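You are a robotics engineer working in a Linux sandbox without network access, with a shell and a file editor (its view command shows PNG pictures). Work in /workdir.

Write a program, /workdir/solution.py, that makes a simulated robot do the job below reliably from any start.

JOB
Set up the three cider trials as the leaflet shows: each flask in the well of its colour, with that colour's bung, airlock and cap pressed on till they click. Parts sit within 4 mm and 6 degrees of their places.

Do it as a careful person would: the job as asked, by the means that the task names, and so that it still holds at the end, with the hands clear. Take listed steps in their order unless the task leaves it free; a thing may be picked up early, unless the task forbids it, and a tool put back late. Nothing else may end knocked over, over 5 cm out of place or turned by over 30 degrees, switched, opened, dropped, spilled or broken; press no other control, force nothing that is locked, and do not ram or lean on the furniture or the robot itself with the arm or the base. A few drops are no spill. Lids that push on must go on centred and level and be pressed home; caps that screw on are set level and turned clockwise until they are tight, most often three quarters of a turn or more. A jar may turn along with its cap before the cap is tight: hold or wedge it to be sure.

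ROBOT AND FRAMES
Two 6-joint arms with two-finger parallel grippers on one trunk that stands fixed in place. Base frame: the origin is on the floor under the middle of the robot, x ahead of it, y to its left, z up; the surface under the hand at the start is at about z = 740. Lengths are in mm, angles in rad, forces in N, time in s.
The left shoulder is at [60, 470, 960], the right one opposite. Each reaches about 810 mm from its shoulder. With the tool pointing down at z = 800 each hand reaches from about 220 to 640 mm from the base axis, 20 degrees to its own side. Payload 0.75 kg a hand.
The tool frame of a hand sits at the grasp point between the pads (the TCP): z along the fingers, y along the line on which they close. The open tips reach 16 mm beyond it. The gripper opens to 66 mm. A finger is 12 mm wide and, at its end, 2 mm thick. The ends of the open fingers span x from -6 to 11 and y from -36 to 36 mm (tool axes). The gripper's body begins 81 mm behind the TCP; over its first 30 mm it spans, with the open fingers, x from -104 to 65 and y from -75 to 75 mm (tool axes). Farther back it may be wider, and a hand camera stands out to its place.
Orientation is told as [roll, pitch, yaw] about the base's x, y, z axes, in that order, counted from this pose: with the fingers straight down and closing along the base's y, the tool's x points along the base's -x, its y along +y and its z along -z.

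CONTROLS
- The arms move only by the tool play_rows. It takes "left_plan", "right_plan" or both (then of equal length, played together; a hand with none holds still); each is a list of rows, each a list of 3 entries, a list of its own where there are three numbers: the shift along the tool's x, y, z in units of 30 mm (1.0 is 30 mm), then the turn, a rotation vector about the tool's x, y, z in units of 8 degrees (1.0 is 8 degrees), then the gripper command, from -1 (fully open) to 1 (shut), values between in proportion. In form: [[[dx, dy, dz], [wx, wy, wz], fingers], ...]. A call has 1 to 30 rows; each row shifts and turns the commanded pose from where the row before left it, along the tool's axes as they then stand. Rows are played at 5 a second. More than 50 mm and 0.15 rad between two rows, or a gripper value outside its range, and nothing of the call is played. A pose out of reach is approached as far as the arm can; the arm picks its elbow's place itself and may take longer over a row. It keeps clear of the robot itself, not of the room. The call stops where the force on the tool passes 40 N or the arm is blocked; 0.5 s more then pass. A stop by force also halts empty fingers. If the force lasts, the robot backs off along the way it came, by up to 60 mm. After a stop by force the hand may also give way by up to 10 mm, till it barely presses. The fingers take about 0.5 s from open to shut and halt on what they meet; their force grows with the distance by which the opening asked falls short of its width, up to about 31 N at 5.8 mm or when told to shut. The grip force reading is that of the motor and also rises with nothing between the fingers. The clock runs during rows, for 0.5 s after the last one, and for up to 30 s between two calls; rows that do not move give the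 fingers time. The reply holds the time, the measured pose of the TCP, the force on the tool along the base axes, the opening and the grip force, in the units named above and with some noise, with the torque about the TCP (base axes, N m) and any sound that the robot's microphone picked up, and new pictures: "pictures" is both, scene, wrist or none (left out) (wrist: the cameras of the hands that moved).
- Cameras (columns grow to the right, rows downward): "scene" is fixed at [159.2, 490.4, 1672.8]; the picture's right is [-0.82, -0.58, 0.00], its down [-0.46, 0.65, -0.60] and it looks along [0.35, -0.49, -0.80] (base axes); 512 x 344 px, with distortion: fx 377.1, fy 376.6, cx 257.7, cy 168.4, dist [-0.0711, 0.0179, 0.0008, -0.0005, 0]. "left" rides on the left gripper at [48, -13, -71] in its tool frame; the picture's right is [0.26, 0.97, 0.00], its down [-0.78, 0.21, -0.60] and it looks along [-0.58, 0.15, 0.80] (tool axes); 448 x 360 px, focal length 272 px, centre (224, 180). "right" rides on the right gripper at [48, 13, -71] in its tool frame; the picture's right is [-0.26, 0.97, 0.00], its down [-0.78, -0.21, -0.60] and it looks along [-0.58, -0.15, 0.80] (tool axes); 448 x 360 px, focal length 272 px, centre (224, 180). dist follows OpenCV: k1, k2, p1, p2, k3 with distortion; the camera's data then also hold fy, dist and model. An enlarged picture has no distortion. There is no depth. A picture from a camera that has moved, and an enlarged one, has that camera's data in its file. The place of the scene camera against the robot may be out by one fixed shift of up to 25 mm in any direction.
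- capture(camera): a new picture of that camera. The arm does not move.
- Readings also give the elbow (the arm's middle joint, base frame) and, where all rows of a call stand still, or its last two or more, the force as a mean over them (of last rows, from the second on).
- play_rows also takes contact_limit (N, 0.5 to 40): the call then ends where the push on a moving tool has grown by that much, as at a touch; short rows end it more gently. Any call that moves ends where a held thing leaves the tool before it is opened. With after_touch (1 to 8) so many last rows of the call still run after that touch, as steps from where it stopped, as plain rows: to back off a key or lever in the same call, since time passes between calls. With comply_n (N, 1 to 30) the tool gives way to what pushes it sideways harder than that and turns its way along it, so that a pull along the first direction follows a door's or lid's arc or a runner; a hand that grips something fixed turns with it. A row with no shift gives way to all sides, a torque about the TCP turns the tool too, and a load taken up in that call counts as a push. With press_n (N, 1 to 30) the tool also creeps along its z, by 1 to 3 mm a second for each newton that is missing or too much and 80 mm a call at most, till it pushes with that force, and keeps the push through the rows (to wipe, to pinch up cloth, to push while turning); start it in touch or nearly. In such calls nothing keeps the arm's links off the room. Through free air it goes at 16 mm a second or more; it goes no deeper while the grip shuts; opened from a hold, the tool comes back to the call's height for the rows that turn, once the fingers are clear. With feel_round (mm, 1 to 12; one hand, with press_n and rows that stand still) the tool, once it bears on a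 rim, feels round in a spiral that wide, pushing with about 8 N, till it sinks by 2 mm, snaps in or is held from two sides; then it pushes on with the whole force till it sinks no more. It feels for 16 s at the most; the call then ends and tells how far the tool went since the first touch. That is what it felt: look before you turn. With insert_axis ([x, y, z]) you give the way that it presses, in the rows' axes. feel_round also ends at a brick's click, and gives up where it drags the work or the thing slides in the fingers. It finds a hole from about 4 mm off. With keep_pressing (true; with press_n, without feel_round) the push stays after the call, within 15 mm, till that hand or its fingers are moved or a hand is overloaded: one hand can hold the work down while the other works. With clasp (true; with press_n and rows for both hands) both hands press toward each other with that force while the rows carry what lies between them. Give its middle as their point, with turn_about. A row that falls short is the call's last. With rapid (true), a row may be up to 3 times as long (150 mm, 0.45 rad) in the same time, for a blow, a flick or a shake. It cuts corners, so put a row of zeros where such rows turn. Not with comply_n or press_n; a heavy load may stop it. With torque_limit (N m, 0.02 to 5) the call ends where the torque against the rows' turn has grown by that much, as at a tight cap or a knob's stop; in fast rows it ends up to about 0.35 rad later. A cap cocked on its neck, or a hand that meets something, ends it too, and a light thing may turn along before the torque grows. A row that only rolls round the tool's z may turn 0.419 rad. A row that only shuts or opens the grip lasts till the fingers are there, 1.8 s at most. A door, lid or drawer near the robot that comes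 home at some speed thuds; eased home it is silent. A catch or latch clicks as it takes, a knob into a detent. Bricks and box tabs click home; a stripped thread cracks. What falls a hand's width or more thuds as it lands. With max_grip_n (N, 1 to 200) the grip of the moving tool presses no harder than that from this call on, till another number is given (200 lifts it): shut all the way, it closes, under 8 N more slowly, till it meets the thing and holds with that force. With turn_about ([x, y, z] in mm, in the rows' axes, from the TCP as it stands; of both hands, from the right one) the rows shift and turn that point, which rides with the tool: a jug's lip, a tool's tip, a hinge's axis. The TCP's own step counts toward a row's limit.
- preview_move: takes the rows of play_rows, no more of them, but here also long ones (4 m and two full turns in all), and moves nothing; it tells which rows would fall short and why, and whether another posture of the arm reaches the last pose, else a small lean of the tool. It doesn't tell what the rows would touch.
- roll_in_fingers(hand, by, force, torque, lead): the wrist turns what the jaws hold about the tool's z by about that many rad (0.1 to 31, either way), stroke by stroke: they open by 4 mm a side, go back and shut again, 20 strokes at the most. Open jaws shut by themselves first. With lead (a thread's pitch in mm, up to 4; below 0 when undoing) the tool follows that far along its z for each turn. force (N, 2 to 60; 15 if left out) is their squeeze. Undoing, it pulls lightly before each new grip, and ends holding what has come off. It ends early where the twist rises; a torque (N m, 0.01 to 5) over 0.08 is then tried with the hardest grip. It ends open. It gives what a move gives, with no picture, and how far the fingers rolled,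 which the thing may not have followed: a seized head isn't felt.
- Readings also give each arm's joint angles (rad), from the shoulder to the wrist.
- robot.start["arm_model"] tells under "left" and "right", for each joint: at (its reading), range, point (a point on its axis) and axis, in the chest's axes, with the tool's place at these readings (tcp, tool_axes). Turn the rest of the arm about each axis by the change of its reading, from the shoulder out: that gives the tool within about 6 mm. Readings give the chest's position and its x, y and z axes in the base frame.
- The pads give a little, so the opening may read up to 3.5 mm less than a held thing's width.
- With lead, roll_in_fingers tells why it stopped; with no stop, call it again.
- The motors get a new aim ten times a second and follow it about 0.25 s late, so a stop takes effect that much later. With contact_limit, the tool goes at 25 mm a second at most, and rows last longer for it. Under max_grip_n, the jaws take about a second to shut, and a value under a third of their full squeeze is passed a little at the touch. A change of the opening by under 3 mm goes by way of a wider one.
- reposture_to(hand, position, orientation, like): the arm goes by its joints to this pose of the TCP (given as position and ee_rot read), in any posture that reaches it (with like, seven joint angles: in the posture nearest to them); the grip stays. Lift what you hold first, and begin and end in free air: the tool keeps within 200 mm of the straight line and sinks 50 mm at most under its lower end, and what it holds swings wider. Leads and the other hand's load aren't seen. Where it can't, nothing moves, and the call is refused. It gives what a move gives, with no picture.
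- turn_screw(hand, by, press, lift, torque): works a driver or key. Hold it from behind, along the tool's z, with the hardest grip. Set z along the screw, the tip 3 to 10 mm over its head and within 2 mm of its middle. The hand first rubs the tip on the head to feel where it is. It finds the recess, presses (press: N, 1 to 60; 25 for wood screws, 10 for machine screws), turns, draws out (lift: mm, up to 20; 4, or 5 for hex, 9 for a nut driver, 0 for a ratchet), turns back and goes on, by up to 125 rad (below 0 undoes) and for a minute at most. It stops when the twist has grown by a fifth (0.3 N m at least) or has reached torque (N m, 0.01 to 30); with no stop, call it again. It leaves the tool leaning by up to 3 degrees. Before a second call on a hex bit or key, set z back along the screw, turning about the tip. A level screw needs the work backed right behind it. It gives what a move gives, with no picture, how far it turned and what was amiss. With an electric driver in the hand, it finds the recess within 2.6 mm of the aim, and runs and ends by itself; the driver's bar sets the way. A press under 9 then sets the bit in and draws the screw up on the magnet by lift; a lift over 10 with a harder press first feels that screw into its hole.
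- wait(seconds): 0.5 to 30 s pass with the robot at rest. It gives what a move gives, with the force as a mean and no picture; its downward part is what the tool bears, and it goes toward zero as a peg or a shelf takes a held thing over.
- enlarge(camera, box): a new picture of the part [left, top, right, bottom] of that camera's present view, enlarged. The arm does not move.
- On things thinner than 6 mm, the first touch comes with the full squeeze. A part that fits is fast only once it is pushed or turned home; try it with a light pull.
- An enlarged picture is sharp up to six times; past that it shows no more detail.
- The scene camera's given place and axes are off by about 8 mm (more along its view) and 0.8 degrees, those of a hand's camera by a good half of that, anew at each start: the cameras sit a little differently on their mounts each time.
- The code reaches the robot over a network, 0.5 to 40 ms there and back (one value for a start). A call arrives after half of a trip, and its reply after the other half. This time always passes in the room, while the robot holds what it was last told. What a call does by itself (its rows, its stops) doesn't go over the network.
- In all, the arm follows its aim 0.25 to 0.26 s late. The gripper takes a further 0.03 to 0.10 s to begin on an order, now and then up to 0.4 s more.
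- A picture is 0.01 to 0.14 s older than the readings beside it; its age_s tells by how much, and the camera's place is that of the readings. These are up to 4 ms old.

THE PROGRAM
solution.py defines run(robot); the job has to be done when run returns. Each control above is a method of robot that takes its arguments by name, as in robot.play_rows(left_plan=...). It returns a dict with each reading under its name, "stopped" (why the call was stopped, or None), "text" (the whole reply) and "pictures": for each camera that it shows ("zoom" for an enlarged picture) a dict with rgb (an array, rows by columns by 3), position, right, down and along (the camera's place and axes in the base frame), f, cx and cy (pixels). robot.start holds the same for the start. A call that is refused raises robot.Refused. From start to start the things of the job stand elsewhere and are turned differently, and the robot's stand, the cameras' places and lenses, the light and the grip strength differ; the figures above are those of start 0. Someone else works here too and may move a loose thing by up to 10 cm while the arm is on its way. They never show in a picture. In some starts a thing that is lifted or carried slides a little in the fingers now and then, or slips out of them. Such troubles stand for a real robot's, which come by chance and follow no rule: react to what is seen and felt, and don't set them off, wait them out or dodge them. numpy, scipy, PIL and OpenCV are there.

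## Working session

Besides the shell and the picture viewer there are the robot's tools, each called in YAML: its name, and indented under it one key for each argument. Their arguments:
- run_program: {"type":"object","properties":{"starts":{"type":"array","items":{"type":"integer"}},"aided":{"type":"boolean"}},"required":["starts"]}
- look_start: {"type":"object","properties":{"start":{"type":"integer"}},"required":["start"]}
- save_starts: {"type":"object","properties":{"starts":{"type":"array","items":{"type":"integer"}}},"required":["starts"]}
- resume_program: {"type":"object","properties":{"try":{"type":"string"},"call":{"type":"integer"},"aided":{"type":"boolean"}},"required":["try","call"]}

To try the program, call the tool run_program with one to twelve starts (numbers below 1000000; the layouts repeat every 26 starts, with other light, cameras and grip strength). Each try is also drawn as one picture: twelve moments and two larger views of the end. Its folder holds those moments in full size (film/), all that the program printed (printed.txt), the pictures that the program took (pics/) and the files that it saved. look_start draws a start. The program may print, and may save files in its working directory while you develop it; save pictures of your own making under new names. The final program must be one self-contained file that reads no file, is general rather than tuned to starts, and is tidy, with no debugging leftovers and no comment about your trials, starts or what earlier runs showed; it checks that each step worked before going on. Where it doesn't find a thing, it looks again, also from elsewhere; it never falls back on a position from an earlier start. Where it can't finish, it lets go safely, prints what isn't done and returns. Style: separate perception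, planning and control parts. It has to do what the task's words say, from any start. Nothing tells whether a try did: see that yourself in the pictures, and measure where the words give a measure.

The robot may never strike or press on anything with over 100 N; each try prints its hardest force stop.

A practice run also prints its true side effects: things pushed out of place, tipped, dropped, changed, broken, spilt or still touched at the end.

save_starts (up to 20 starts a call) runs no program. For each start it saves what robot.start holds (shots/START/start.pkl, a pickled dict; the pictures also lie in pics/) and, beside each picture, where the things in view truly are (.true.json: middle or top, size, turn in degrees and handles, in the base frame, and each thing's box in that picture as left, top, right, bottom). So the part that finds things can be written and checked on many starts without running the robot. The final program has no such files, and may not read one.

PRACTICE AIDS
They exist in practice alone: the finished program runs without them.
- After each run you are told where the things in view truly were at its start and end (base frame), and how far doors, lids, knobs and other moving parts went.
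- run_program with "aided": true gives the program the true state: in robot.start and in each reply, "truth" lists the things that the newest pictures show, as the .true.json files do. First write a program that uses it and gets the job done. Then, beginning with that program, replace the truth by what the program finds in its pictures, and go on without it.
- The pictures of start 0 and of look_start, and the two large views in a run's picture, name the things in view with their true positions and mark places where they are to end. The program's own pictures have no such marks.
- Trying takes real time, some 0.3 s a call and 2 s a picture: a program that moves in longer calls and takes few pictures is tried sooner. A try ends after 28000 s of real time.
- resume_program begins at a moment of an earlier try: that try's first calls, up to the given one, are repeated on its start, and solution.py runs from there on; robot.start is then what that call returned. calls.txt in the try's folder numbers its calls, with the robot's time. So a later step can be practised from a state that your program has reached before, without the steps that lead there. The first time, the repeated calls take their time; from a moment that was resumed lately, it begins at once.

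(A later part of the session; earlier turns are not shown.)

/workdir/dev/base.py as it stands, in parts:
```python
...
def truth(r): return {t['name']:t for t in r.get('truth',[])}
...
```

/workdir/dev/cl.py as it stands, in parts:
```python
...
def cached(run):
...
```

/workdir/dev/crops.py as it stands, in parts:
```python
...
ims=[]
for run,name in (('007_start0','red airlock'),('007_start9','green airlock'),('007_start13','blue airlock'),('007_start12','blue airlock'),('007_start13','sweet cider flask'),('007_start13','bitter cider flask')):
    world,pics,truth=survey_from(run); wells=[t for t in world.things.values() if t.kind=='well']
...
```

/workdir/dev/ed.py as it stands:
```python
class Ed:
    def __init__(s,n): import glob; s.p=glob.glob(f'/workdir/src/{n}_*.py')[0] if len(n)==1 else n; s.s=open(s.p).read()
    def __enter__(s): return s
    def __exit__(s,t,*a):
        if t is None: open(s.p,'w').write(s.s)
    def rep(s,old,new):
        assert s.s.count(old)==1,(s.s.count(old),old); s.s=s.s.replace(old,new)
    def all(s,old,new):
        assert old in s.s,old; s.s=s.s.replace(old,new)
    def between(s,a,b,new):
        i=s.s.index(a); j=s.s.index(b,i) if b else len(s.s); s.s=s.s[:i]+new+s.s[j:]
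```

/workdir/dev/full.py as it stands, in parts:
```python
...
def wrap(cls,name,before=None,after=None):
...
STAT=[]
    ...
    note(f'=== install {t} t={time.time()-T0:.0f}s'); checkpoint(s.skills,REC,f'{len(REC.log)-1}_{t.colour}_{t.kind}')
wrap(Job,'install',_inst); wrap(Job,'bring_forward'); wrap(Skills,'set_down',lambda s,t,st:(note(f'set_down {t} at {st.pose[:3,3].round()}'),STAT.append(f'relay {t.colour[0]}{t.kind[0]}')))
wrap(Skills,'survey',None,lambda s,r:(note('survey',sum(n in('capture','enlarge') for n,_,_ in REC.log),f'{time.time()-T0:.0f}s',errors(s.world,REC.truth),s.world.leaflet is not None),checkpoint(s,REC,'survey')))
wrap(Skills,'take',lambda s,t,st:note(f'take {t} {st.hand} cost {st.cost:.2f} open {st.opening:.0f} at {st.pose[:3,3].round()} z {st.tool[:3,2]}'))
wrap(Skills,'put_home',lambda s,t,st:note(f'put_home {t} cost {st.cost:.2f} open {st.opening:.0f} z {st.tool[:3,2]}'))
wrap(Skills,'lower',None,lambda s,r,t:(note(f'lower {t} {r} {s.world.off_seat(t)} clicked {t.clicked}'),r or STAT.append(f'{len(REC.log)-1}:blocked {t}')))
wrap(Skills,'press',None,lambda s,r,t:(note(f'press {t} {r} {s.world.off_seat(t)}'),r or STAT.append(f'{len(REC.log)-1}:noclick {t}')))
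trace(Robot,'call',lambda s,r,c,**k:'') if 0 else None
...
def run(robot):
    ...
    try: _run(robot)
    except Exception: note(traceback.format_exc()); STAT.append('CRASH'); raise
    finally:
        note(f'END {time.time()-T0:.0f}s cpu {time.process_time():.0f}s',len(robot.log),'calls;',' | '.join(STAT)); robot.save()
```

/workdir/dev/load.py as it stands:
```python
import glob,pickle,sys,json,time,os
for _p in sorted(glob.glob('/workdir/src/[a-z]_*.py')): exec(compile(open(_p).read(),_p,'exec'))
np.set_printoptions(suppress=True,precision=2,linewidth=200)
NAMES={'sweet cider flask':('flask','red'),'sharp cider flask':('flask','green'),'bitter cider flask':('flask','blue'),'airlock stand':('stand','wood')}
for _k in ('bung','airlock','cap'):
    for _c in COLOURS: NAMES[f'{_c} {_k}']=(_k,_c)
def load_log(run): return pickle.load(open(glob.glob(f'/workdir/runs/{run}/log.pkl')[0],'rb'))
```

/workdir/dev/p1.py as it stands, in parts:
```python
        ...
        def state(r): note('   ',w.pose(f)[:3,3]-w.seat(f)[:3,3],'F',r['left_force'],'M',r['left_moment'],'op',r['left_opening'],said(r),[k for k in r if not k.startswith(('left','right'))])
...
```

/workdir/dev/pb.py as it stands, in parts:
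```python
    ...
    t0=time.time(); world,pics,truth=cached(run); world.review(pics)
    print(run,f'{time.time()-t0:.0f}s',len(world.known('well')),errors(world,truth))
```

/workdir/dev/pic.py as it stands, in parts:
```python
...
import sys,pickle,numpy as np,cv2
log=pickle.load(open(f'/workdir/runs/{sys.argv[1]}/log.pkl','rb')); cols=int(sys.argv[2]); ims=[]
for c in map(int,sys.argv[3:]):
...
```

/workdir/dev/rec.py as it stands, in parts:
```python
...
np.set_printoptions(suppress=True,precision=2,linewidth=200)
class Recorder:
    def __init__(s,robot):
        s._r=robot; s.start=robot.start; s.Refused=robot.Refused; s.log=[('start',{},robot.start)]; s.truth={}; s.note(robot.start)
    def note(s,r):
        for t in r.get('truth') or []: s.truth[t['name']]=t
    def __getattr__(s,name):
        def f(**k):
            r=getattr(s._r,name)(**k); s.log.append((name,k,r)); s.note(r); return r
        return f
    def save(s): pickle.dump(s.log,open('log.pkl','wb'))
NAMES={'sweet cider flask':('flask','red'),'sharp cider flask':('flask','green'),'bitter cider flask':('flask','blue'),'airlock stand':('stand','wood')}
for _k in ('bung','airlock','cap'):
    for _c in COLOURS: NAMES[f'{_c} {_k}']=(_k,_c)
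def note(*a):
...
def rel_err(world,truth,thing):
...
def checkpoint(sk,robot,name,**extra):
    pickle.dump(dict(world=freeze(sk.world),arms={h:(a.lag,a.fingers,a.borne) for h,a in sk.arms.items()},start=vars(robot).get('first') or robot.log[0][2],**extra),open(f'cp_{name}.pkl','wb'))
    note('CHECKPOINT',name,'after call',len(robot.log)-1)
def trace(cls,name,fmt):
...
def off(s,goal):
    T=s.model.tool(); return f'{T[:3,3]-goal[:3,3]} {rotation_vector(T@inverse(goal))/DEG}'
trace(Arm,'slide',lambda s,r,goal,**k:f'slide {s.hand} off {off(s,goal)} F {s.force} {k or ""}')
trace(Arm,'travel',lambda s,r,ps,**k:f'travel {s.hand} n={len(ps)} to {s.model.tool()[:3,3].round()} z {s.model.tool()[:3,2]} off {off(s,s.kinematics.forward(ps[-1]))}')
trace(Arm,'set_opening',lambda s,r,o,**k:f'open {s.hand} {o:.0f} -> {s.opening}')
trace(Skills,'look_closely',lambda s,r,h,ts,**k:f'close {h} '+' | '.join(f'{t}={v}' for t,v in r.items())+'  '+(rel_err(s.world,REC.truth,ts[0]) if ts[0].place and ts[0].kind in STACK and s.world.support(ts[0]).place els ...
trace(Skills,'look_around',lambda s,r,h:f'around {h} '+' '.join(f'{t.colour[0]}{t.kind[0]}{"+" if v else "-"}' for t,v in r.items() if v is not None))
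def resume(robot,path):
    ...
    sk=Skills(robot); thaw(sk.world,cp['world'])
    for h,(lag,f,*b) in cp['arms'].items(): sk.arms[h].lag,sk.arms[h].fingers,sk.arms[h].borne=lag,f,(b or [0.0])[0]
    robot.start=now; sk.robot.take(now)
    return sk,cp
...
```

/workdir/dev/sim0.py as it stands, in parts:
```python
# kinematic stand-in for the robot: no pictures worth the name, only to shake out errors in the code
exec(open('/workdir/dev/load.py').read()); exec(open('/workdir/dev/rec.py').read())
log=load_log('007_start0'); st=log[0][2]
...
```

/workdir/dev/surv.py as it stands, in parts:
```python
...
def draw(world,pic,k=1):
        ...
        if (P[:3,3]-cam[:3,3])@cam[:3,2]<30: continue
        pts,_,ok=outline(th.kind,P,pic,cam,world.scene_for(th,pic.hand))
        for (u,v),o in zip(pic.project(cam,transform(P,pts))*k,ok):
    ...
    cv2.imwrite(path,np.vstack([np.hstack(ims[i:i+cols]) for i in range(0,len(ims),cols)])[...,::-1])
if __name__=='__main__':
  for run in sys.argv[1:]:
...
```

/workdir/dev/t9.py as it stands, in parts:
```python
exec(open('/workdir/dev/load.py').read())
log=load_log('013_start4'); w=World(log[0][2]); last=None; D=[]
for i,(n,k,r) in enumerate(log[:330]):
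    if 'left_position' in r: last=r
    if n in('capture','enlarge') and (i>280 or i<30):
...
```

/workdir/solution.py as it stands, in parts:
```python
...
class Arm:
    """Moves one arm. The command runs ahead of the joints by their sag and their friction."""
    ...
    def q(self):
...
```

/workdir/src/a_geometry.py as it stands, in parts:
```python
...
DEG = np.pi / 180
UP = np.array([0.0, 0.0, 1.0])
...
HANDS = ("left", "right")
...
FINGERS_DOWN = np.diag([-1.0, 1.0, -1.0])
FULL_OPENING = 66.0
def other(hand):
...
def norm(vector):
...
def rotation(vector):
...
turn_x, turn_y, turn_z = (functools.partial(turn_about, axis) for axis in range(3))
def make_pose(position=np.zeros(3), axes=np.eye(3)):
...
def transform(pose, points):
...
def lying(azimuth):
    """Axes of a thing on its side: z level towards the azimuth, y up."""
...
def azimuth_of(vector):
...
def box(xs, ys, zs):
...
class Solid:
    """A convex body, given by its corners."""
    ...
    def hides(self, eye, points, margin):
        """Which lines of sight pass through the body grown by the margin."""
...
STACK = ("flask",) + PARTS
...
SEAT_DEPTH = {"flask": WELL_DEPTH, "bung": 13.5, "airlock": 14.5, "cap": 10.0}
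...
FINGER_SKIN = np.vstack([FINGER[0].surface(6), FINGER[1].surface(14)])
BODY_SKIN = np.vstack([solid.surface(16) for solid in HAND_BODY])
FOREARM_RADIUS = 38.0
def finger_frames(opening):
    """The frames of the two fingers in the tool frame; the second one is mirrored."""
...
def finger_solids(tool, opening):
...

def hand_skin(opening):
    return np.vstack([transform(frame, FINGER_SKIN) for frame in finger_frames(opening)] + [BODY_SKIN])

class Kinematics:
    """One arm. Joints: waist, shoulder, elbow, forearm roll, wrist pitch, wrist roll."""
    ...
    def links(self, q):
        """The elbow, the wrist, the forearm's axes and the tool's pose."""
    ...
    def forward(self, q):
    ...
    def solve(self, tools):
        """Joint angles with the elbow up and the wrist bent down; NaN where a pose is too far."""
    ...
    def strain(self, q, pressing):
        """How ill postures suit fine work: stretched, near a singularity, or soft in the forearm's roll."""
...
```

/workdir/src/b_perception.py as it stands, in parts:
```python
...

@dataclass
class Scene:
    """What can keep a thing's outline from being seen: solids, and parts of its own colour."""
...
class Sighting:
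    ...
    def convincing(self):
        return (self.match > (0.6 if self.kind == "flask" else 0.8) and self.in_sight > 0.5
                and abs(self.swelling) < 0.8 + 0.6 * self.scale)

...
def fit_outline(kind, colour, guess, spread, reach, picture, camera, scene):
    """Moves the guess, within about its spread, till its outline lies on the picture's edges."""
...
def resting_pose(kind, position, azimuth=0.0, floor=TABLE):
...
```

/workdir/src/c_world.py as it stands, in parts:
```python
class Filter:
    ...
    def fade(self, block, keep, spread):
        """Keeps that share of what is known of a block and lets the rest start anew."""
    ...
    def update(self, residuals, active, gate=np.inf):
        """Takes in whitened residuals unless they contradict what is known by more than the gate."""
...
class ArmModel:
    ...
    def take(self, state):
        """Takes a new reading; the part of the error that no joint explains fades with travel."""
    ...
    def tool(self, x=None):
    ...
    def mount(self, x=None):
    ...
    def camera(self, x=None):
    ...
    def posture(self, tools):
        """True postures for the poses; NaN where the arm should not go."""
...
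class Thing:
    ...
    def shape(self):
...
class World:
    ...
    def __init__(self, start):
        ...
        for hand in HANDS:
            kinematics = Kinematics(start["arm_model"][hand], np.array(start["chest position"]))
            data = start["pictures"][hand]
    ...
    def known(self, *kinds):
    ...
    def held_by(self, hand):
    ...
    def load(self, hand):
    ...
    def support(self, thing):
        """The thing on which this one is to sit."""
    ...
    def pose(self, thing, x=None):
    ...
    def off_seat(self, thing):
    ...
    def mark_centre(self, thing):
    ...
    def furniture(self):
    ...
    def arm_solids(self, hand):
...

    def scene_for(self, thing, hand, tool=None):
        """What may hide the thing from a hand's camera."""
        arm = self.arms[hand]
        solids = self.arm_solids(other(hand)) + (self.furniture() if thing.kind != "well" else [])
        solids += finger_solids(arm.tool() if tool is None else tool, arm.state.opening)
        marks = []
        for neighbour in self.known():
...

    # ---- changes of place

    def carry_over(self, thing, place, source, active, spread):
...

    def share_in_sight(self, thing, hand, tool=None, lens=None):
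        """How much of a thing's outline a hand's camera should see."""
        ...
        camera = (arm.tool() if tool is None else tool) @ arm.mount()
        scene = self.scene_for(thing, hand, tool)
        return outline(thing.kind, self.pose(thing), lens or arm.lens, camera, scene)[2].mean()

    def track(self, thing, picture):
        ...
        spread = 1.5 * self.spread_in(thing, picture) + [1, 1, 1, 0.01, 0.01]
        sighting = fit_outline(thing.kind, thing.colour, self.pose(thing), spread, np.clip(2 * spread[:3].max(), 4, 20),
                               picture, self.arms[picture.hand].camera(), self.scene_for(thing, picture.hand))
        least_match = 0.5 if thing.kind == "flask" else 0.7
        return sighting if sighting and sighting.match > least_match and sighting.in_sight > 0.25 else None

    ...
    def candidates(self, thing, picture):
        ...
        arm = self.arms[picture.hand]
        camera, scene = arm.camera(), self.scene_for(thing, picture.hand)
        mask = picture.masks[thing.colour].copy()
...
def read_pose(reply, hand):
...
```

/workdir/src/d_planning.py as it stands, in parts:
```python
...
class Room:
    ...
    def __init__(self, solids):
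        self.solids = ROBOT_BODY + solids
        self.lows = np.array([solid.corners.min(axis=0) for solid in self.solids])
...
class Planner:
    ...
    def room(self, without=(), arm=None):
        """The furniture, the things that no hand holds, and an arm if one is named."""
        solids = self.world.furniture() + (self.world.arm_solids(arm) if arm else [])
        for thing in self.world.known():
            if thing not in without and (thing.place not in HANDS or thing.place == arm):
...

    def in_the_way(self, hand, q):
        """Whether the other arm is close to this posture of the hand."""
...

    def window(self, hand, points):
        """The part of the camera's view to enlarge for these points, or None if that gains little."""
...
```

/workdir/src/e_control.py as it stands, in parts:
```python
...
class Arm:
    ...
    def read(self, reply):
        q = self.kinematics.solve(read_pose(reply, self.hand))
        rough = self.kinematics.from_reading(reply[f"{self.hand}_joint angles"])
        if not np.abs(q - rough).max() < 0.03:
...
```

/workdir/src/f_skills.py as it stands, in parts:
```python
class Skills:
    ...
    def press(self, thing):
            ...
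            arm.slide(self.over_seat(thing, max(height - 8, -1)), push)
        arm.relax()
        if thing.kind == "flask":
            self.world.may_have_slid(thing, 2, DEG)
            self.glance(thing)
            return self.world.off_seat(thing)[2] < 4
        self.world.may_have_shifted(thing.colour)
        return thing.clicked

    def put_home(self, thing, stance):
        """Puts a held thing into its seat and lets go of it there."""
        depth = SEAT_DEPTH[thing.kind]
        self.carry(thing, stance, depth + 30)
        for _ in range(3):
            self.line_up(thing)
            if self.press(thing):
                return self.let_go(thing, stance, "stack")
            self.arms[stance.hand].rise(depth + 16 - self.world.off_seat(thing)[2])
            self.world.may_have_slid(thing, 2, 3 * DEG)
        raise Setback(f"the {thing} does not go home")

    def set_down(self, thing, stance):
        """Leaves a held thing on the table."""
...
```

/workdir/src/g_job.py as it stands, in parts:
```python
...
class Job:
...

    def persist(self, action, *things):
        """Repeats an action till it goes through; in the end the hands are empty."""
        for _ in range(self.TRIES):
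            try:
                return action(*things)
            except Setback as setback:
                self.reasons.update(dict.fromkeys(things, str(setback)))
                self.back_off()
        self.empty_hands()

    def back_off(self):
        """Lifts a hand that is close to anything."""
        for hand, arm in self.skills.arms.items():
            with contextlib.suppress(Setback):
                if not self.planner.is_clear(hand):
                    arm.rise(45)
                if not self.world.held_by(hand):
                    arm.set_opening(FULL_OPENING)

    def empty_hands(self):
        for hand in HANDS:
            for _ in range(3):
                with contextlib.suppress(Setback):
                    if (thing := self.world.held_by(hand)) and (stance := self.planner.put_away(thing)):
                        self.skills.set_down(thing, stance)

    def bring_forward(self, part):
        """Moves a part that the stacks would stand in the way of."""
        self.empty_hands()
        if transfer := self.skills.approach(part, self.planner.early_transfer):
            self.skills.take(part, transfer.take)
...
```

```bash
cd /workdir && python - <<'EOF'
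exec(open('/workdir/dev/ed.py').read())
with Ed('b') as e:
    e.rep('''        return (self.match > (0.6 if self.kind == "flask" else 0.8) and self.in_sight > 0.5
''','''        return (self.match > LEAST_MATCH[self.kind] + 0.1 and self.in_sight > 0.5
''')
    e.rep('''@dataclass
class Sighting:''','''LEAST_MATCH = {"flask": 0.5, "stand": 0.6, "well": 0.7, "bung": 0.7, "airlock": 0.7, "cap": 0.7}


@dataclass
class Sighting:''')
with Ed('c') as e:
    e.rep('''        least_match = 0.5 if thing.kind == "flask" else 0.7
        return sighting if sighting and sighting.match > least_match and sighting.in_sight > 0.25 else None''','''        return sighting if sighting and sighting.match > LEAST_MATCH[thing.kind] and sighting.in_sight > 0.25 else None''')
with Ed('f') as e:
    e.between('    def put_home(','    def set_down','''    def put_home(self, thing, stance):
        """Puts a held thing into its seat and lets go of it there."""
        depth = SEAT_DEPTH[thing.kind]
        self.carry(thing, stance, depth + 30)
        for _ in range(3):
            self.line_up(thing)
            if self.press(thing):
                return self.let_go(thing, "stack", stance.opening)
            self.arms[stance.hand].rise(depth + 16 - self.world.off_seat(thing)[2])
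            self.world.may_have_slid(thing, 2, 3 * DEG)
        raise Setback(f"the {thing} does not go home")

''')
    e.between('''        arm.relax()
        self.let_go(thing, stance, "table")''',None,'''        arm.relax()
        self.let_go(thing, "table", stance.opening)

    def let_go(self, thing, place, opening):
        arm = self.arms[thing.place]
        self.world.released(thing, place)
        arm.set_opening(opening)
        arm.rise(45)
        arm.set_opening(FULL_OPENING)
''')
with Ed('g') as e:
    e.between('    def persist(','    def bring_forward','''    def persist(self, action, *things):
        """Repeats an action till it goes through, or gives it up."""
        for _ in range(self.TRIES):
            try:
                return action(*things)
            except Setback as setback:
                self.reasons.update(dict.fromkeys(things, str(setback)))
                for hand in HANDS:
                    with contextlib.suppress(Setback):
                        self.back_off(hand)

    def back_off(self, hand):
        """Lifts a hand that is close to anything, without pulling out what has clicked home."""
        arm, held = self.skills.arms[hand], self.world.held_by(hand)
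        if held and held.clicked:
            arm.relax()
            self.skills.let_go(held, "stack", arm.opening + 2 * FINGER_GAP)
        if not self.planner.is_clear(hand):
            arm.rise(45)
        if not held and arm.opening < FULL_OPENING - 3:
            arm.set_opening(FULL_OPENING)

    def empty_hands(self):
        for thing in filter(None, map(self.world.held_by, HANDS)):
            stance = self.planner.put_away(thing)
            if not stance:
                raise Setback(f"there is no place to leave the {thing}")
            self.skills.set_down(thing, stance)

''')
    e.rep('''        self.empty_hands()
        for _ in range(3):
            transfer =''','''        self.empty_hands()
        if thing.place == "stack":
            return
        for _ in range(3):
            transfer =''')
    e.rep('''        self.empty_hands()
        for hand in HANDS * 2:''','''        self.persist(self.empty_hands)
        for hand in HANDS * 2:''')
with Ed('/workdir/dev/rec.py') as e:
    e.between('class Recorder:','NAMES=','''class Recorder:
    def __init__(s,robot):
        s._r=robot; s.start=robot.start; s.Refused=robot.Refused; s.log=[]; s.truth={}; s.f=open('log.pkl','wb'); s.add('start',{},robot.start); s.log[0]=('start',{},robot.start)
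    def add(s,name,k,r):
        for t in r.get('truth') or []: s.truth[t['name']]=t
        pickle.dump((name,k,r),s.f); s.f.flush(); s.log.append((name,None,None)); s.last=r if 'left_position' in r else s.last
    def __getattr__(s,name):
        def f(**k):
            r=getattr(s._r,name)(**k); s.add(name,k,r); return r
        return f
    def save(s): s.f.close()
''')
    e.rep('(a.lag,a.fingers,a.borne)','(a.aim,a.fingers,a.borne)')
    e.rep('sk.arms[h].lag,','sk.arms[h].aim,'); e.rep('sk.robot.take(now)','sk.robot.read(now)')
    e.between("trace(Arm,'slide'","trace(Skills,'look_around'","""def F(s): return np.array(REC.last[s.hand+'_force'])
trace(Arm,'slide',lambda s,r,goal,push=None:f'slide {s.hand} off {off(s,goal)} F {F(s)} push {push}')
trace(Arm,'travel',lambda s,r,ps,**k:f'travel {s.hand} n={len(ps)} to {s.model.tool()[:3,3].round()} z {s.model.tool()[:3,2]} off {off(s,s.kinematics.forward(ps[-1][-1]))}')
trace(Arm,'set_opening',lambda s,r,o,**k:f'open {s.hand} {o:.0f} -> {s.opening}')
trace(Arm,'relax',lambda s,r:f'relax {s.hand} F {F(s)}')
_nudge=Arm.nudge
def _n(s,point,shift,tol):
    a=transform(s.model.tool(),point); _nudge(s,point,shift,tol); note(f'[{len(REC.log)-1}] nudge {s.hand} {shift} miss {transform(s.model.tool(),point)-a-shift} F {F(s)}')
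Arm.nudge=_n
trace(Skills,'look_closely',lambda s,r,h,ts,**k:f'close {h} '+' | '.join(f'{t}={v}' for t,v in r.items())+'  '+(rel_err(s.world,REC.truth,ts[0]) if ts[0].place and ts[0].kind in STACK and s.world.support(ts[0]).place else ''))
""")
with Ed('/workdir/dev/full.py') as e:
    e.between("wrap(Skills,'lower'","wrap(Skills,'press'",'')
    e.rep("STAT.append('CRASH'); raise","STAT.append('CRASH')")
    e.rep("""    finally:
        note(f'END""","""    finally:
        print(f'{time.time()-T0:.0f}s',len(robot.log),'calls;',' | '.join(x[:48] for x in STAT)[:900])
        note(f'END""")
with Ed('/workdir/dev/load.py') as e:
    e.between('def load_log',None,'''def load_log(run):
    f=open(glob.glob(f'/workdir/runs/{run}/log.pkl')[0],'rb'); out=[]
    while True:
        try: x=pickle.load(f)
        except (EOFError,pickle.UnpicklingError): return out
        if isinstance(x,list): return x
        out.append(x)
''')
with Ed('/workdir/dev/pic.py') as e:
    e.rep("""log=pickle.load(open(f'/workdir/runs/{sys.argv[1]}/log.pkl','rb'));""","""exec(open('/workdir/dev/load.py').read())
log=load_log(sys.argv[1]);""")
EOF
cat > dev/sim1.py <<'EOF'
# offline planner test: a perfect robot, the world set from the truth, no pictures
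exec(open('/workdir/dev/load.py').read())
import traceback
st=load_log('007_start0')[0][2] if not os.path.exists('/workdir/dev/st0.pkl') else pickle.load(open('/workdir/dev/st0.pkl','rb')); pickle.dump(st,open('/workdir/dev/st0.pkl','wb'))
CACHE=pickle.load(open('/workdir/dev/layouts.pkl','rb'))
class F:
    Refused=ValueError
    def __init__(s): s.start=st; s.k={h:Kinematics(st['arm_model'][h],np.array(st['chest position'])) for h in HANDS}; s.T={h:read_pose(st,h) for h in HANDS}; s.n=0; s.calls=0; s.op={h:66 for h in HANDS}
    def play_rows(s,**k):
        r=dict(stopped=None,text=''); s.calls+=1
        for h in HANDS:
            for d,w,g in k.get(h+'_plan',[]): s.T[h]=s.T[h]@make_pose(np.array(d)*30,rotation(np.array(w)*8*DEG)); s.n+=1; s.op[h]=max((1-g)*33,s.width)
            r[h+'_position']=s.T[h][:3,3]; r[h+'_ee_rot']=Rotation.from_matrix(s.T[h][:3,:3]@FINGERS_DOWN).as_euler('xyz'); q=np.zeros(7); q[Kinematics.JOINTS]=s.k[h].solve(s.T[h])*s.k[h].signs
            r[h+'_joint angles']=q; r[h+'_opening']=s.op[h]; r[h+'_force']=[0,0,0]
            held=s.world.held_by(h)
            if held and held.kind!='flask' and norm(s.world.off_seat(held))<2: r['heard']='snap'
        return r
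Arm.OWN_SAG=Arm.LOAD_SAG=Arm.FRICTION_PER_TORQUE=np.zeros(6); Arm.FRICTION=np.zeros(6)+1e-6; Arm.WHOLE_STEPS=box(range(-5,6),range(-5,6),range(-6,7))
Skills.look_closely=lambda s,h,ts,**k:dict.fromkeys(ts,True); Skills.look_around=lambda s,h:dict.fromkeys(s.world.things.values(),True); Skills.make_sure_of=lambda *a:None
OUT=[]
def tr(cls,name,f):
    g=getattr(cls,name)
    def h(s,*a,**k):
        f(s,*a,**k)
        try: return g(s,*a,**k)
        except Setback as e:
            if not getattr(e,'n',0): OUT.append(f'!{e}'); e.n=1
            raise
    setattr(cls,name,h)
def _take(s,t,stn): R.width=stn.grip.width; OUT.append(f'{t.colour[0]}{t.kind[0]}{stn.hand[0].upper()}{stn.cost:.1f}')
tr(Skills,'take',_take); tr(Skills,'set_down',lambda s,t,x:OUT.append(f'>T{x.cost:.1f}')); tr(Skills,'put_home',lambda s,t,x:OUT.append(f'>{x.cost:.1f}')); tr(Job,'install',lambda *a:0); tr(Job,'bring_forward',lambda *a:0)
_ptv=Planner.path_to_view
def ptv(s,h,ts,*a,**k):
    r=_ptv(s,h,ts,*a,**k)
    if r is None: OUT.append('(noview%d)'%len(ts))
    return r
Planner.path_to_view=ptv
_di=Planner.drawn_in
def di(s,f):
    r=_di(s,f)
    if r is not None: OUT.append('(drag)')
    return r
Planner.drawn_in=di
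def setup(world,L):
    for k,(P) in L['things'].items():
        t=world.things[k]; t.place='stack' if k[0]=='well' else 'table'; t.base=P; t.trust=3; world.estimate.fade(t.numbers,0,[1,1,.4,.004,.004])
    world.leaflet=Solid(L['leaflet'])
if __name__=='__main__':
  for n in map(int,sys.argv[1:]):
    R=F(); R.width=0; job=Job(R); R.world=job.world; setup(job.world,CACHE[n]); OUT.clear(); t0=time.time()
    def sv(s=job.skills):
        for h in HANDS: s.park(h)
    job.skills.survey=sv
    try: job.do(); job.finish()
    except Exception: traceback.print_exc()
    print(n,f'{time.time()-t0:.0f}s',R.calls,R.n,' '.join(OUT).replace(' >','>'),flush=True)
EOF
python - <<'EOF'
import json,glob
d=json.load(open('/workdir/shots/3/pics/000_scene.true.json')); print(d.keys()); print([ (t['name']) for t in d['things']]); print({k:v for k,v in d.items() if k!='things'})
print([t for t in d['things'] if 'airlock' in t['name']][:2])
EOF
```

```text
dict_keys(['time_s', 'things'])
['sweet cider flask', 'sharp cider flask', 'bitter cider flask', 'red bung', 'red airlock', 'red cap', 'green bung', 'green airlock', 'green cap', 'blue bung', 'blue airlock', 'blue cap', 'airlock stand']
{'time_s': 0.0}
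[{'name': 'red airlock', 'centre': [315.0, 383.0, 756.0], 'size': [32.0, 31.0, 76.0], 'yaw': 101.0, 'tilt': 90, 'foot_top_z': [740.0, 771.0], 'box': [181, 135, 202, 151]}, {'name': 'green airlock', 'centre': [617.0, 89.0, 756.0], 'size': [32.0, 31.0, 76.0], 'yaw': 67.0, 'tilt': 90, 'foot_top_z': [740.0, 771.0], 'box': [302, 161, 327, 172]}]
```

```bash
cd /workdir && cat > dev/mklay.py <<'EOF'
exec(open('/workdir/dev/cl.py').read())
out={}
for run in CACHE:
    w,pics,truth=cached(run); w.review(pics); L={}
    errs=[transform(w.pose(w.things[NAMES[n]]),UP*w.things[NAMES[n]].shape.height/2)-t['centre'] for n,t in truth.items() if n in NAMES and w.things[NAMES[n]].place]
    e=np.median(errs,axis=0)*[1,1,0]
    for t in w.known('well'): L['well',t.colour]=resting_pose('well',w.pose(t)[:3,3]-e)
    for n,t in truth.items():
        if n not in NAMES: continue
        th=w.things[NAMES[n]]; c=np.array(t['centre'])
        if th.kind=='airlock':
            if t['tilt']<45: P=make_pose(c-38*UP)
            else:
                az=azimuth_of(w.pose(th)[:3,2]) if th.place else (t['yaw']-90)*DEG
                P=make_pose(c-38*lying(az)[:,2],lying(az))
        elif th.kind=='stand': P=resting_pose('stand',c,t['yaw']*DEG)
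        else: P=resting_pose(th.kind,c)
        L[NAMES[n]]=P
    out[int(run.split('start')[1])]=dict(things=L,leaflet=w.leaflet.corners-e)
pickle.dump(out,open('/workdir/dev/layouts.pkl','wb'))
EOF
python dev/mklay.py && (OMP_NUM_THREADS=1 timeout 500 python dev/sim1.py 14 17 8 4 > dev/o1.txt 2>&1 & OMP_NUM_THREADS=1 timeout 500 python dev/sim1.py 1 16 12 0 > dev/o2.txt 2>&1; wait); cat dev/o1.txt dev/o2.txt | cut -c1-900
```

```text
Traceback (most recent call last):
  File "/workdir/dev/mklay.py", line 19, in <module>
    out[int(run.split('start')[1])]=dict(things=L,leaflet=w.leaflet.corners-e)
                                                          ^^^^^^^^^^^^^^^^^
AttributeError: 'NoneType' object has no attribute 'corners'
cat: dev/o1.txt: No such file or directory
cat: dev/o2.txt: No such file or directory
```

```bash
cd /workdir && python - <<'EOF'
import pickle
C=pickle.load(open('dev/cache.pkl','rb')); print([k for k,c in C.items() if c['leaflet'] is None], [ (k,c['truth'].get('cider trial leaflet',{}).get('centre')) for k,c in C.items() if c['leaflet'] is None])
EOF
sed -i 's/^    out\[int/    if w.leaflet: out[int/' dev/mklay.py; python dev/mklay.py && (OMP_NUM_THREADS=1 timeout 400 python dev/sim1.py 14 17 8 4 > dev/o1.txt 2>&1 & OMP_NUM_THREADS=1 timeout 400 python dev/sim1.py 1 16 12 0 > dev/o2.txt 2>&1; wait); cat dev/o1.txt dev/o2.txt | cut -c1-900
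```

```text
['013_start14'] [('013_start14', [802.0, -2.0, 873.0])]
Still running in the background as job /tmp/bash_jobs.1000/4088d4ce8472 (pid 5013).
```

```bash
cd /workdir && cat dev/o1.txt dev/o2.txt | cut -c1-900
```

```text
Traceback (most recent call last):
  File "/workdir/dev/sim1.py", line 50, in <module>
    R=F(); R.width=0; job=Job(R); R.world=job.world; setup(job.world,CACHE[n]); OUT.clear(); t0=time.time()
                                                                     ~~~~~^^^
KeyError: 14
The three trials are set up.
1 266s 294 1845 bbL0.1>T0.1 gfR0.2>0.9 rfR0.1>T0.1 rfL0.1>0.1 bfR0.1>0.2 gbL0.3>0.9 rbL0.1>0.8 bbR0.1>0.5 gaL0.6>0.7 raR0.5>2.7 baL0.7>0.7 gcL0.7>0.4 rcL0.1>0.2 bcL1.0>0.7
```

```bash
cd /workdir && OMP_NUM_THREADS=1 timeout 550 python -m cProfile -o dev/prof.out dev/sim1.py 1 | cut -c1-600; python - <<'EOF'
import pstats
pstats.Stats('/workdir/dev/prof.out').sort_stats('cumtime').print_stats(38)
EOF
```

```text
The three trials are set up.
1 345s 294 1845 bbL0.1>T0.1 gfR0.2>0.9 rfR0.1>T0.1 rfL0.1>0.1 bfR0.1>0.2 gbL0.3>0.9 rbL0.1>0.8 bbR0.1>0.5 gaL0.6>0.7 raR0.5>2.7 baL0.7>0.7 gcL0.7>0.4 rcL0.1>0.2 bcL1.0>0.7
Tue Dec 22 22:32:38 2026    /workdir/dev/prof.out

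         86569975 function calls (86353786 primitive calls) in 347.321 seconds

   Ordered by: cumulative time
   List reduced from 2514 to 38 due to restriction <38>

   ncalls  tottime  percall  cumtime  percall filename:lineno(function)
    409/1    0.022    0.000  347.354  347.354 {built-in method builtins.exec}
        1    0.004    0.004  347.354  347.354 dev/sim1.py:1(<module>)
        1    0.000    0.000  344.401  344.401 /workdir/src/g_job.py:16(do)
       23    0.000    0.000  344.400   14.974 /workdir/src/g_job.py:25(persist)
    49/21    0.001    0.000  344.232   16.392 dev/sim1.py:23(h)
       12    0.000    0.000  333.589   27.799 /workdir/src/g_job.py:61(install)
       38    0.008    0.000  319.219    8.401 dev/sim1.py:33(ptv)
       38    2.360    0.062  319.212    8.400 /workdir/src/d_planning.py:369(path_to_view)
       12    0.001    0.000  318.925   26.577 /workdir/src/f_skills.py:224(put_home)
       12    0.001    0.000  314.294   26.191 /workdir/src/f_skills.py:194(line_up)
       12    0.001    0.000  313.778   26.148 /workdir/src/f_skills.py:175(watch)
    17963    0.540    0.000  256.345    0.014 /workdir/src/c_world.py:371(share_in_sight)
    17963    1.534    0.000  155.523    0.009 /workdir/src/c_world.py:232(scene_for)
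    17963   12.169    0.001   93.793    0.005 /workdir/src/b_perception.py:155(outline)
   749424   29.248    0.000   85.970    0.000 /workdir/src/a_geometry.py:135(__init__)
    25834    0.729    0.000   80.472    0.003 /workdir/src/c_world.py:227(arm_solids)
   699652   11.494    0.000   64.765    0.000 /workdir/src/a_geometry.py:143(at)
   272067    1.295    0.000   61.017    0.000 /workdir/src/c_world.py:200(solids_of)
     7789    0.346    0.000   47.275    0.006 /workdir/src/d_planning.py:360(in_the_way)
    33623    0.462    0.000   41.040    0.001 /workdir/src/a_geometry.py:330(forearm_solid)
554237/406837    1.352    0.000   35.516    0.000 /workdir/src/c_world.py:176(pose)
   255541   10.698    0.000   31.958    0.000 /workdir/src/a_geometry.py:269(links)
   159282    3.316    0.000   31.651    0.000 /workdir/src/c_world.py:91(tool)
  5020815   29.041    0.000   29.041    0.000 {method 'reduce' of 'numpy.ufunc' objects}
   194215    0.422    0.000   24.766    0.000 /workdir/src/a_geometry.py:278(forward)
  1210295    9.634    0.000   24.610    0.000 /workdir/src/a_geometry.py:71(make_pose)
    13176    4.547    0.000   23.744    0.002 /workdir/src/b_perception.py:99(silhouette)
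   407578    1.163    0.000   23.408    0.000 /workdir/src/c_world.py:173(local_pose)
    82635    3.608    0.000   22.331    0.000 /workdir/src/b_perception.py:92(covered)
   407578    4.941    0.000   22.245    0.000 /workdir/src/b_perception.py:185(nudged)
    43797    1.193    0.000   21.873    0.000 /workdir/src/a_geometry.py:234(finger_solids)
    16129    0.115    0.000   20.689    0.001 /workdir/src/c_world.py:213(furniture)
    16129    1.343    0.000   20.574    0.001 /workdir/src/c_world.py:204(rack)
   913322    1.396    0.000   20.450    0.000 {method 'mean' of 'numpy.ndarray' objects}
       22    0.007    0.000   20.073    0.912 /workdir/src/f_skills.py:93(approach)
    19798    1.083    0.000   19.972    0.001 /workdir/src/d_planning.py:31(clearance)
```

```bash
cd /workdir && python - <<'EOF'
exec(open('/workdir/dev/ed.py').read())
with Ed('d') as e:
    e.rep('self.solids = ROBOT_BODY + solids','self.solids = solids')
    e.rep('solids = self.world.furniture() + (self.world.arm_solids(arm) if arm else [])','solids = ROBOT_BODY + self.world.furniture() + (self.world.arm_solids(arm) if arm else [])')
    e.rep('''        solids = self.world.furniture()
        for neighbour''','''        solids = ROBOT_BODY + self.world.furniture()
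        for neighbour''')
    e.between('    def in_the_way(','    def window(','''    def in_the_way(self, hand, q, other_arm=None):
        """Whether the other arm is close to this posture of the hand."""
        other_arm = other_arm or Room(self.world.arm_solids(other(hand)))
        elbow, wrist, _, tool = self.world.arms[hand].kinematics.links(q)
        return min(other_arm.gap(transform(tool, OPEN_HAND_SKIN)),
                   other_arm.gap(np.linspace(elbow, wrist, 8), 100) - FOREARM_RADIUS) < 50

    # ---- looking

    def views_of(self, hand, centre, distance):
        """Poses of the tool with the centre in the camera's view, and the lines of sight."""
        azimuth, tilt, flip, aim, length = (values.ravel() for values in np.meshgrid(
            np.arange(0, 360, 15) * DEG, np.arange(-30, 61, 15) * DEG, (0, np.pi),
            np.array([18, 33, 46]) * DEG, distance * np.array([0.85, 1, 1.3, 1.7, 2.2])))
        axes = turn_z(azimuth) @ turn_y(-tilt) @ FINGERS_DOWN @ turn_z(flip)
        eye = self.world.arms[hand].mount()[:3, 3]
        local = np.column_stack([-np.sin(aim), np.full(len(aim), -eye[1] / 110), np.cos(aim)])
        sight_lines = np.einsum("nij,nj->ni", axes, local) * length[:, None]
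        tools = make_pose(centre - sight_lines - axes @ eye, axes)
        reached = np.isfinite(self.world.arms[hand].posture(tools)[:, 0])
        return tools[reached], sight_lines[reached]

    def rough_shares(self, thing, scene, eyes):
        """About how much of a thing the scene lets one see from each eye."""
        marks = np.vstack(thing.shape.marks)
        probes = transform(self.world.pose(thing), marks[np.linspace(0, len(marks) - 1, 9).astype(int)])
        return 1 - np.mean([np.any([solid.hides(probe, eyes, 0) for solid in scene.solids], axis=0)
                            for probe in probes], axis=0)

    def path_to_view(self, hand, things, near=None, across=None, elevations=(15, 75), distance=150):
        """A path to a posture from which the hand's camera sees the things, or None: close to the posture
        near, from about the given distance, and if it can, square to the level direction across."""
        world, arm = self.world, self.world.arms[hand]
        centre = np.mean([world.mark_centre(thing) for thing in things], axis=0)
        tools, sight_lines = self.views_of(hand, centre, distance)
        postures, lengths = arm.posture(tools), np.linalg.norm(sight_lines, axis=1)
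        elevation = np.arcsin(-sight_lines[:, 2] / lengths) / DEG
        cost = 0.3 * np.abs(postures - (arm.state.q if near is None else near)) @ [2, 2, 2, 1, 1, 0.7]
        cost += 0.3 * arm.kinematics.strain(postures, False) + 0.7 * lengths / distance
        cost += np.maximum(elevations[0] - elevation, elevation - elevations[1]).clip(0) / 8
        if across is not None:
            cost += 5 * (sight_lines @ across / lengths) ** 2

        def with_shares(cost, shares):
            return cost + 5 * np.sum(np.maximum(0.9 - np.array(shares), 0), axis=0)

        scenes = [world.scene_for(thing, hand) for thing in things]
        hopes = with_shares(cost, [self.rough_shares(*pair, centre - sight_lines) for pair in zip(things, scenes)])
        room, other_arm = self.room(), Room(world.arm_solids(other(hand)))
        free = (i for i in np.argsort(hopes) if not self.in_the_way(hand, postures[i], other_arm)
                and room.clearance(arm.kinematics, postures[i], arm.state.opening) > 18)
        views = []
        for i in itertools.islice(free, 120):
            shares = [world.share_in_sight(thing, hand, tools[i], scene=scene) for thing, scene in zip(things, scenes)]
            if min(shares) > 0.35:
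                views.append((with_shares(cost[i], shares), i))
            if len(views) > 20:
                break
        paths = (self.route(hand, postures[i]) for _, i in sorted(views)[:8])
        return next(filter(None, paths), None)

''')
with Ed('a') as e:
    e.between('def hand_skin(','class Kinematics','''OPEN_HAND_SKIN = np.vstack([transform(frame, FINGER_SKIN) for frame in finger_frames(FULL_OPENING)] + [BODY_SKIN])


''')
with Ed('c') as e:
    e.rep('''    def scene_for(self, thing, hand, tool=None):
        """What may hide the thing from a hand's camera."""
        arm = self.arms[hand]
''','''    def scene_for(self, thing, hand):
        """What may hide the thing from a hand's camera, but for that hand's own fingers."""
''')
    e.rep('''        solids += finger_solids(arm.tool() if tool is None else tool, arm.state.opening)
''','')
    e.rep('''    # ---- changes of place
''','''    def with_fingers(self, scene, hand, tool=None):
        arm = self.arms[hand]
        fingers = finger_solids(arm.tool() if tool is None else tool, arm.state.opening)
        return Scene(scene.solids + fingers, scene.same_colour)

    # ---- changes of place
''')
    e.rep('''    def share_in_sight(self, thing, hand, tool=None, lens=None):''','''    def share_in_sight(self, thing, hand, tool=None, lens=None, scene=None):''')
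    e.rep('''        scene = self.scene_for(thing, hand, tool)
''','''        scene = self.with_fingers(scene or self.scene_for(thing, hand), hand, tool)
''')
    e.rep('''        sighting = fit_outline(thing.kind, thing.colour, self.pose(thing), spread, np.clip(2 * spread[:3].max(), 4, 20),
                               picture, self.arms[picture.hand].camera(), self.scene_for(thing, picture.hand))''','''        scene = self.with_fingers(self.scene_for(thing, picture.hand), picture.hand)
        sighting = fit_outline(thing.kind, thing.colour, self.pose(thing), spread, np.clip(2 * spread[:3].max(), 4, 20),
                               picture, self.arms[picture.hand].camera(), scene)''')
    e.rep('camera, scene = arm.camera(), self.scene_for(thing, picture.hand)','camera, scene = arm.camera(), self.with_fingers(self.scene_for(thing, picture.hand), picture.hand)')
EOF
sed -i 's/world.scene_for(th,pic.hand)/world.with_fingers(world.scene_for(th,pic.hand),pic.hand)/' dev/surv.py
OMP_NUM_THREADS=1 timeout 550 python -m cProfile -o dev/prof.out dev/sim1.py 1 | cut -c1-600; python - <<'EOF' | cut -c1-150
import pstats
pstats.Stats('/workdir/dev/prof.out').sort_stats('cumtime').print_stats(28)
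EOF
```

```text
Not done: the red airlock is not in place; the left hand has no free path.
Not done: the red cap is not in place; what it goes on is not there.
1 81s 264 1589 bbL0.1>T0.1 gfR0.2>0.9 rfR0.1>T0.1 rfL0.1>0.1 bfR0.1>0.2 gbL0.3>0.9 rbL0.1>0.8 bbR0.1>0.5 gaL0.6>0.7 (noview1) raR0.5 !the left hand has no free path (noview1) raR0.5 !the left hand has no free path (noview1) raR0.5 !the left hand has no free path (noview1) raR0.5 !the left hand has no free path (noview1) raR0.5 !the left hand has no free path (noview1) raR0.5 !the left hand has no free path (noview1) raR0.5 !the left hand has no free path (noview1) baL0.7>0.7 gcL0.7>0.4 bcL1.0>0.7
Tue Dec 22 22:34:54 2026    /workdir/dev/prof.out

         16862279 function calls (16837890 primitive calls) in 83.689 seconds

   Ordered by: cumulative time
   List reduced from 2520 to 28 due to restriction <28>

   ncalls  tottime  percall  cumtime  percall filename:lineno(function)
    409/1    0.018    0.000   83.694   83.694 {built-in method builtins.exec}
        1    0.001    0.001   83.694   83.694 dev/sim1.py:1(<module>)
        1    0.000    0.000   81.164   81.164 /workdir/src/g_job.py:16(do)
       22    0.001    0.000   81.163    3.689 /workdir/src/g_job.py:25(persist)
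    57/26    0.001    0.000   80.868    3.110 dev/sim1.py:23(h)
       17    0.003    0.000   75.262    4.427 /workdir/src/g_job.py:61(install)
       39    0.011    0.000   53.834    1.380 dev/sim1.py:33(ptv)
       39    0.073    0.002   53.823    1.380 /workdir/src/d_planning.py:389(path_to_view)
       27    0.005    0.000   50.041    1.853 /workdir/src/f_skills.py:93(approach)
      148    0.206    0.001   34.666    0.234 /workdir/src/d_planning.py:315(route)
5783/2434    0.011    0.000   26.543    0.011 {built-in method builtins.next}
      136    0.012    0.000   26.516    0.195 /workdir/src/d_planning.py:418(<genexpr>)
    25709    1.070    0.000   25.468    0.001 /workdir/src/d_planning.py:31(clearance)
       10    0.000    0.000   23.578    2.358 /workdir/src/f_skills.py:224(put_home)
9318/6559    0.061    0.000   21.646    0.003 {built-in method builtins.all}
    17753    0.066    0.000   21.642    0.001 /workdir/src/d_planning.py:347(<genexpr>)
     2759    0.047    0.000   21.576    0.008 /workdir/src/d_planning.py:332(free_leg)
    16601    0.205    0.000   19.950    0.001 /workdir/src/d_planning.py:328(is_free)
       10    0.001    0.000   18.577    1.858 /workdir/src/f_skills.py:194(line_up)
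       10    0.003    0.000   18.012    1.801 /workdir/src/f_skills.py:175(watch)
    83232    6.287    0.000   17.807    0.000 /workdir/src/d_planning.py:23(gap)
    16897    0.054    0.000   17.195    0.001 /workdir/src/d_planning.py:323(clearance)
    26828    9.478    0.000   14.458    0.001 /workdir/src/a_geometry.py:151(hides)
       59    0.102    0.002   13.712    0.232 /workdir/src/d_planning.py:382(rough_shares)
  1300078   13.664    0.000   13.664    0.000 {method 'reduce' of 'numpy.ufunc' objects}
    98249    4.437    0.000   12.912    0.000 /workdir/src/a_geometry.py:268(links)
    40428    0.205    0.000   10.860    0.000 /workdir/src/a_geometry.py:313(effort)
    38551    0.231    0.000   10.332    0.000 {built-in method builtins.sum}
```

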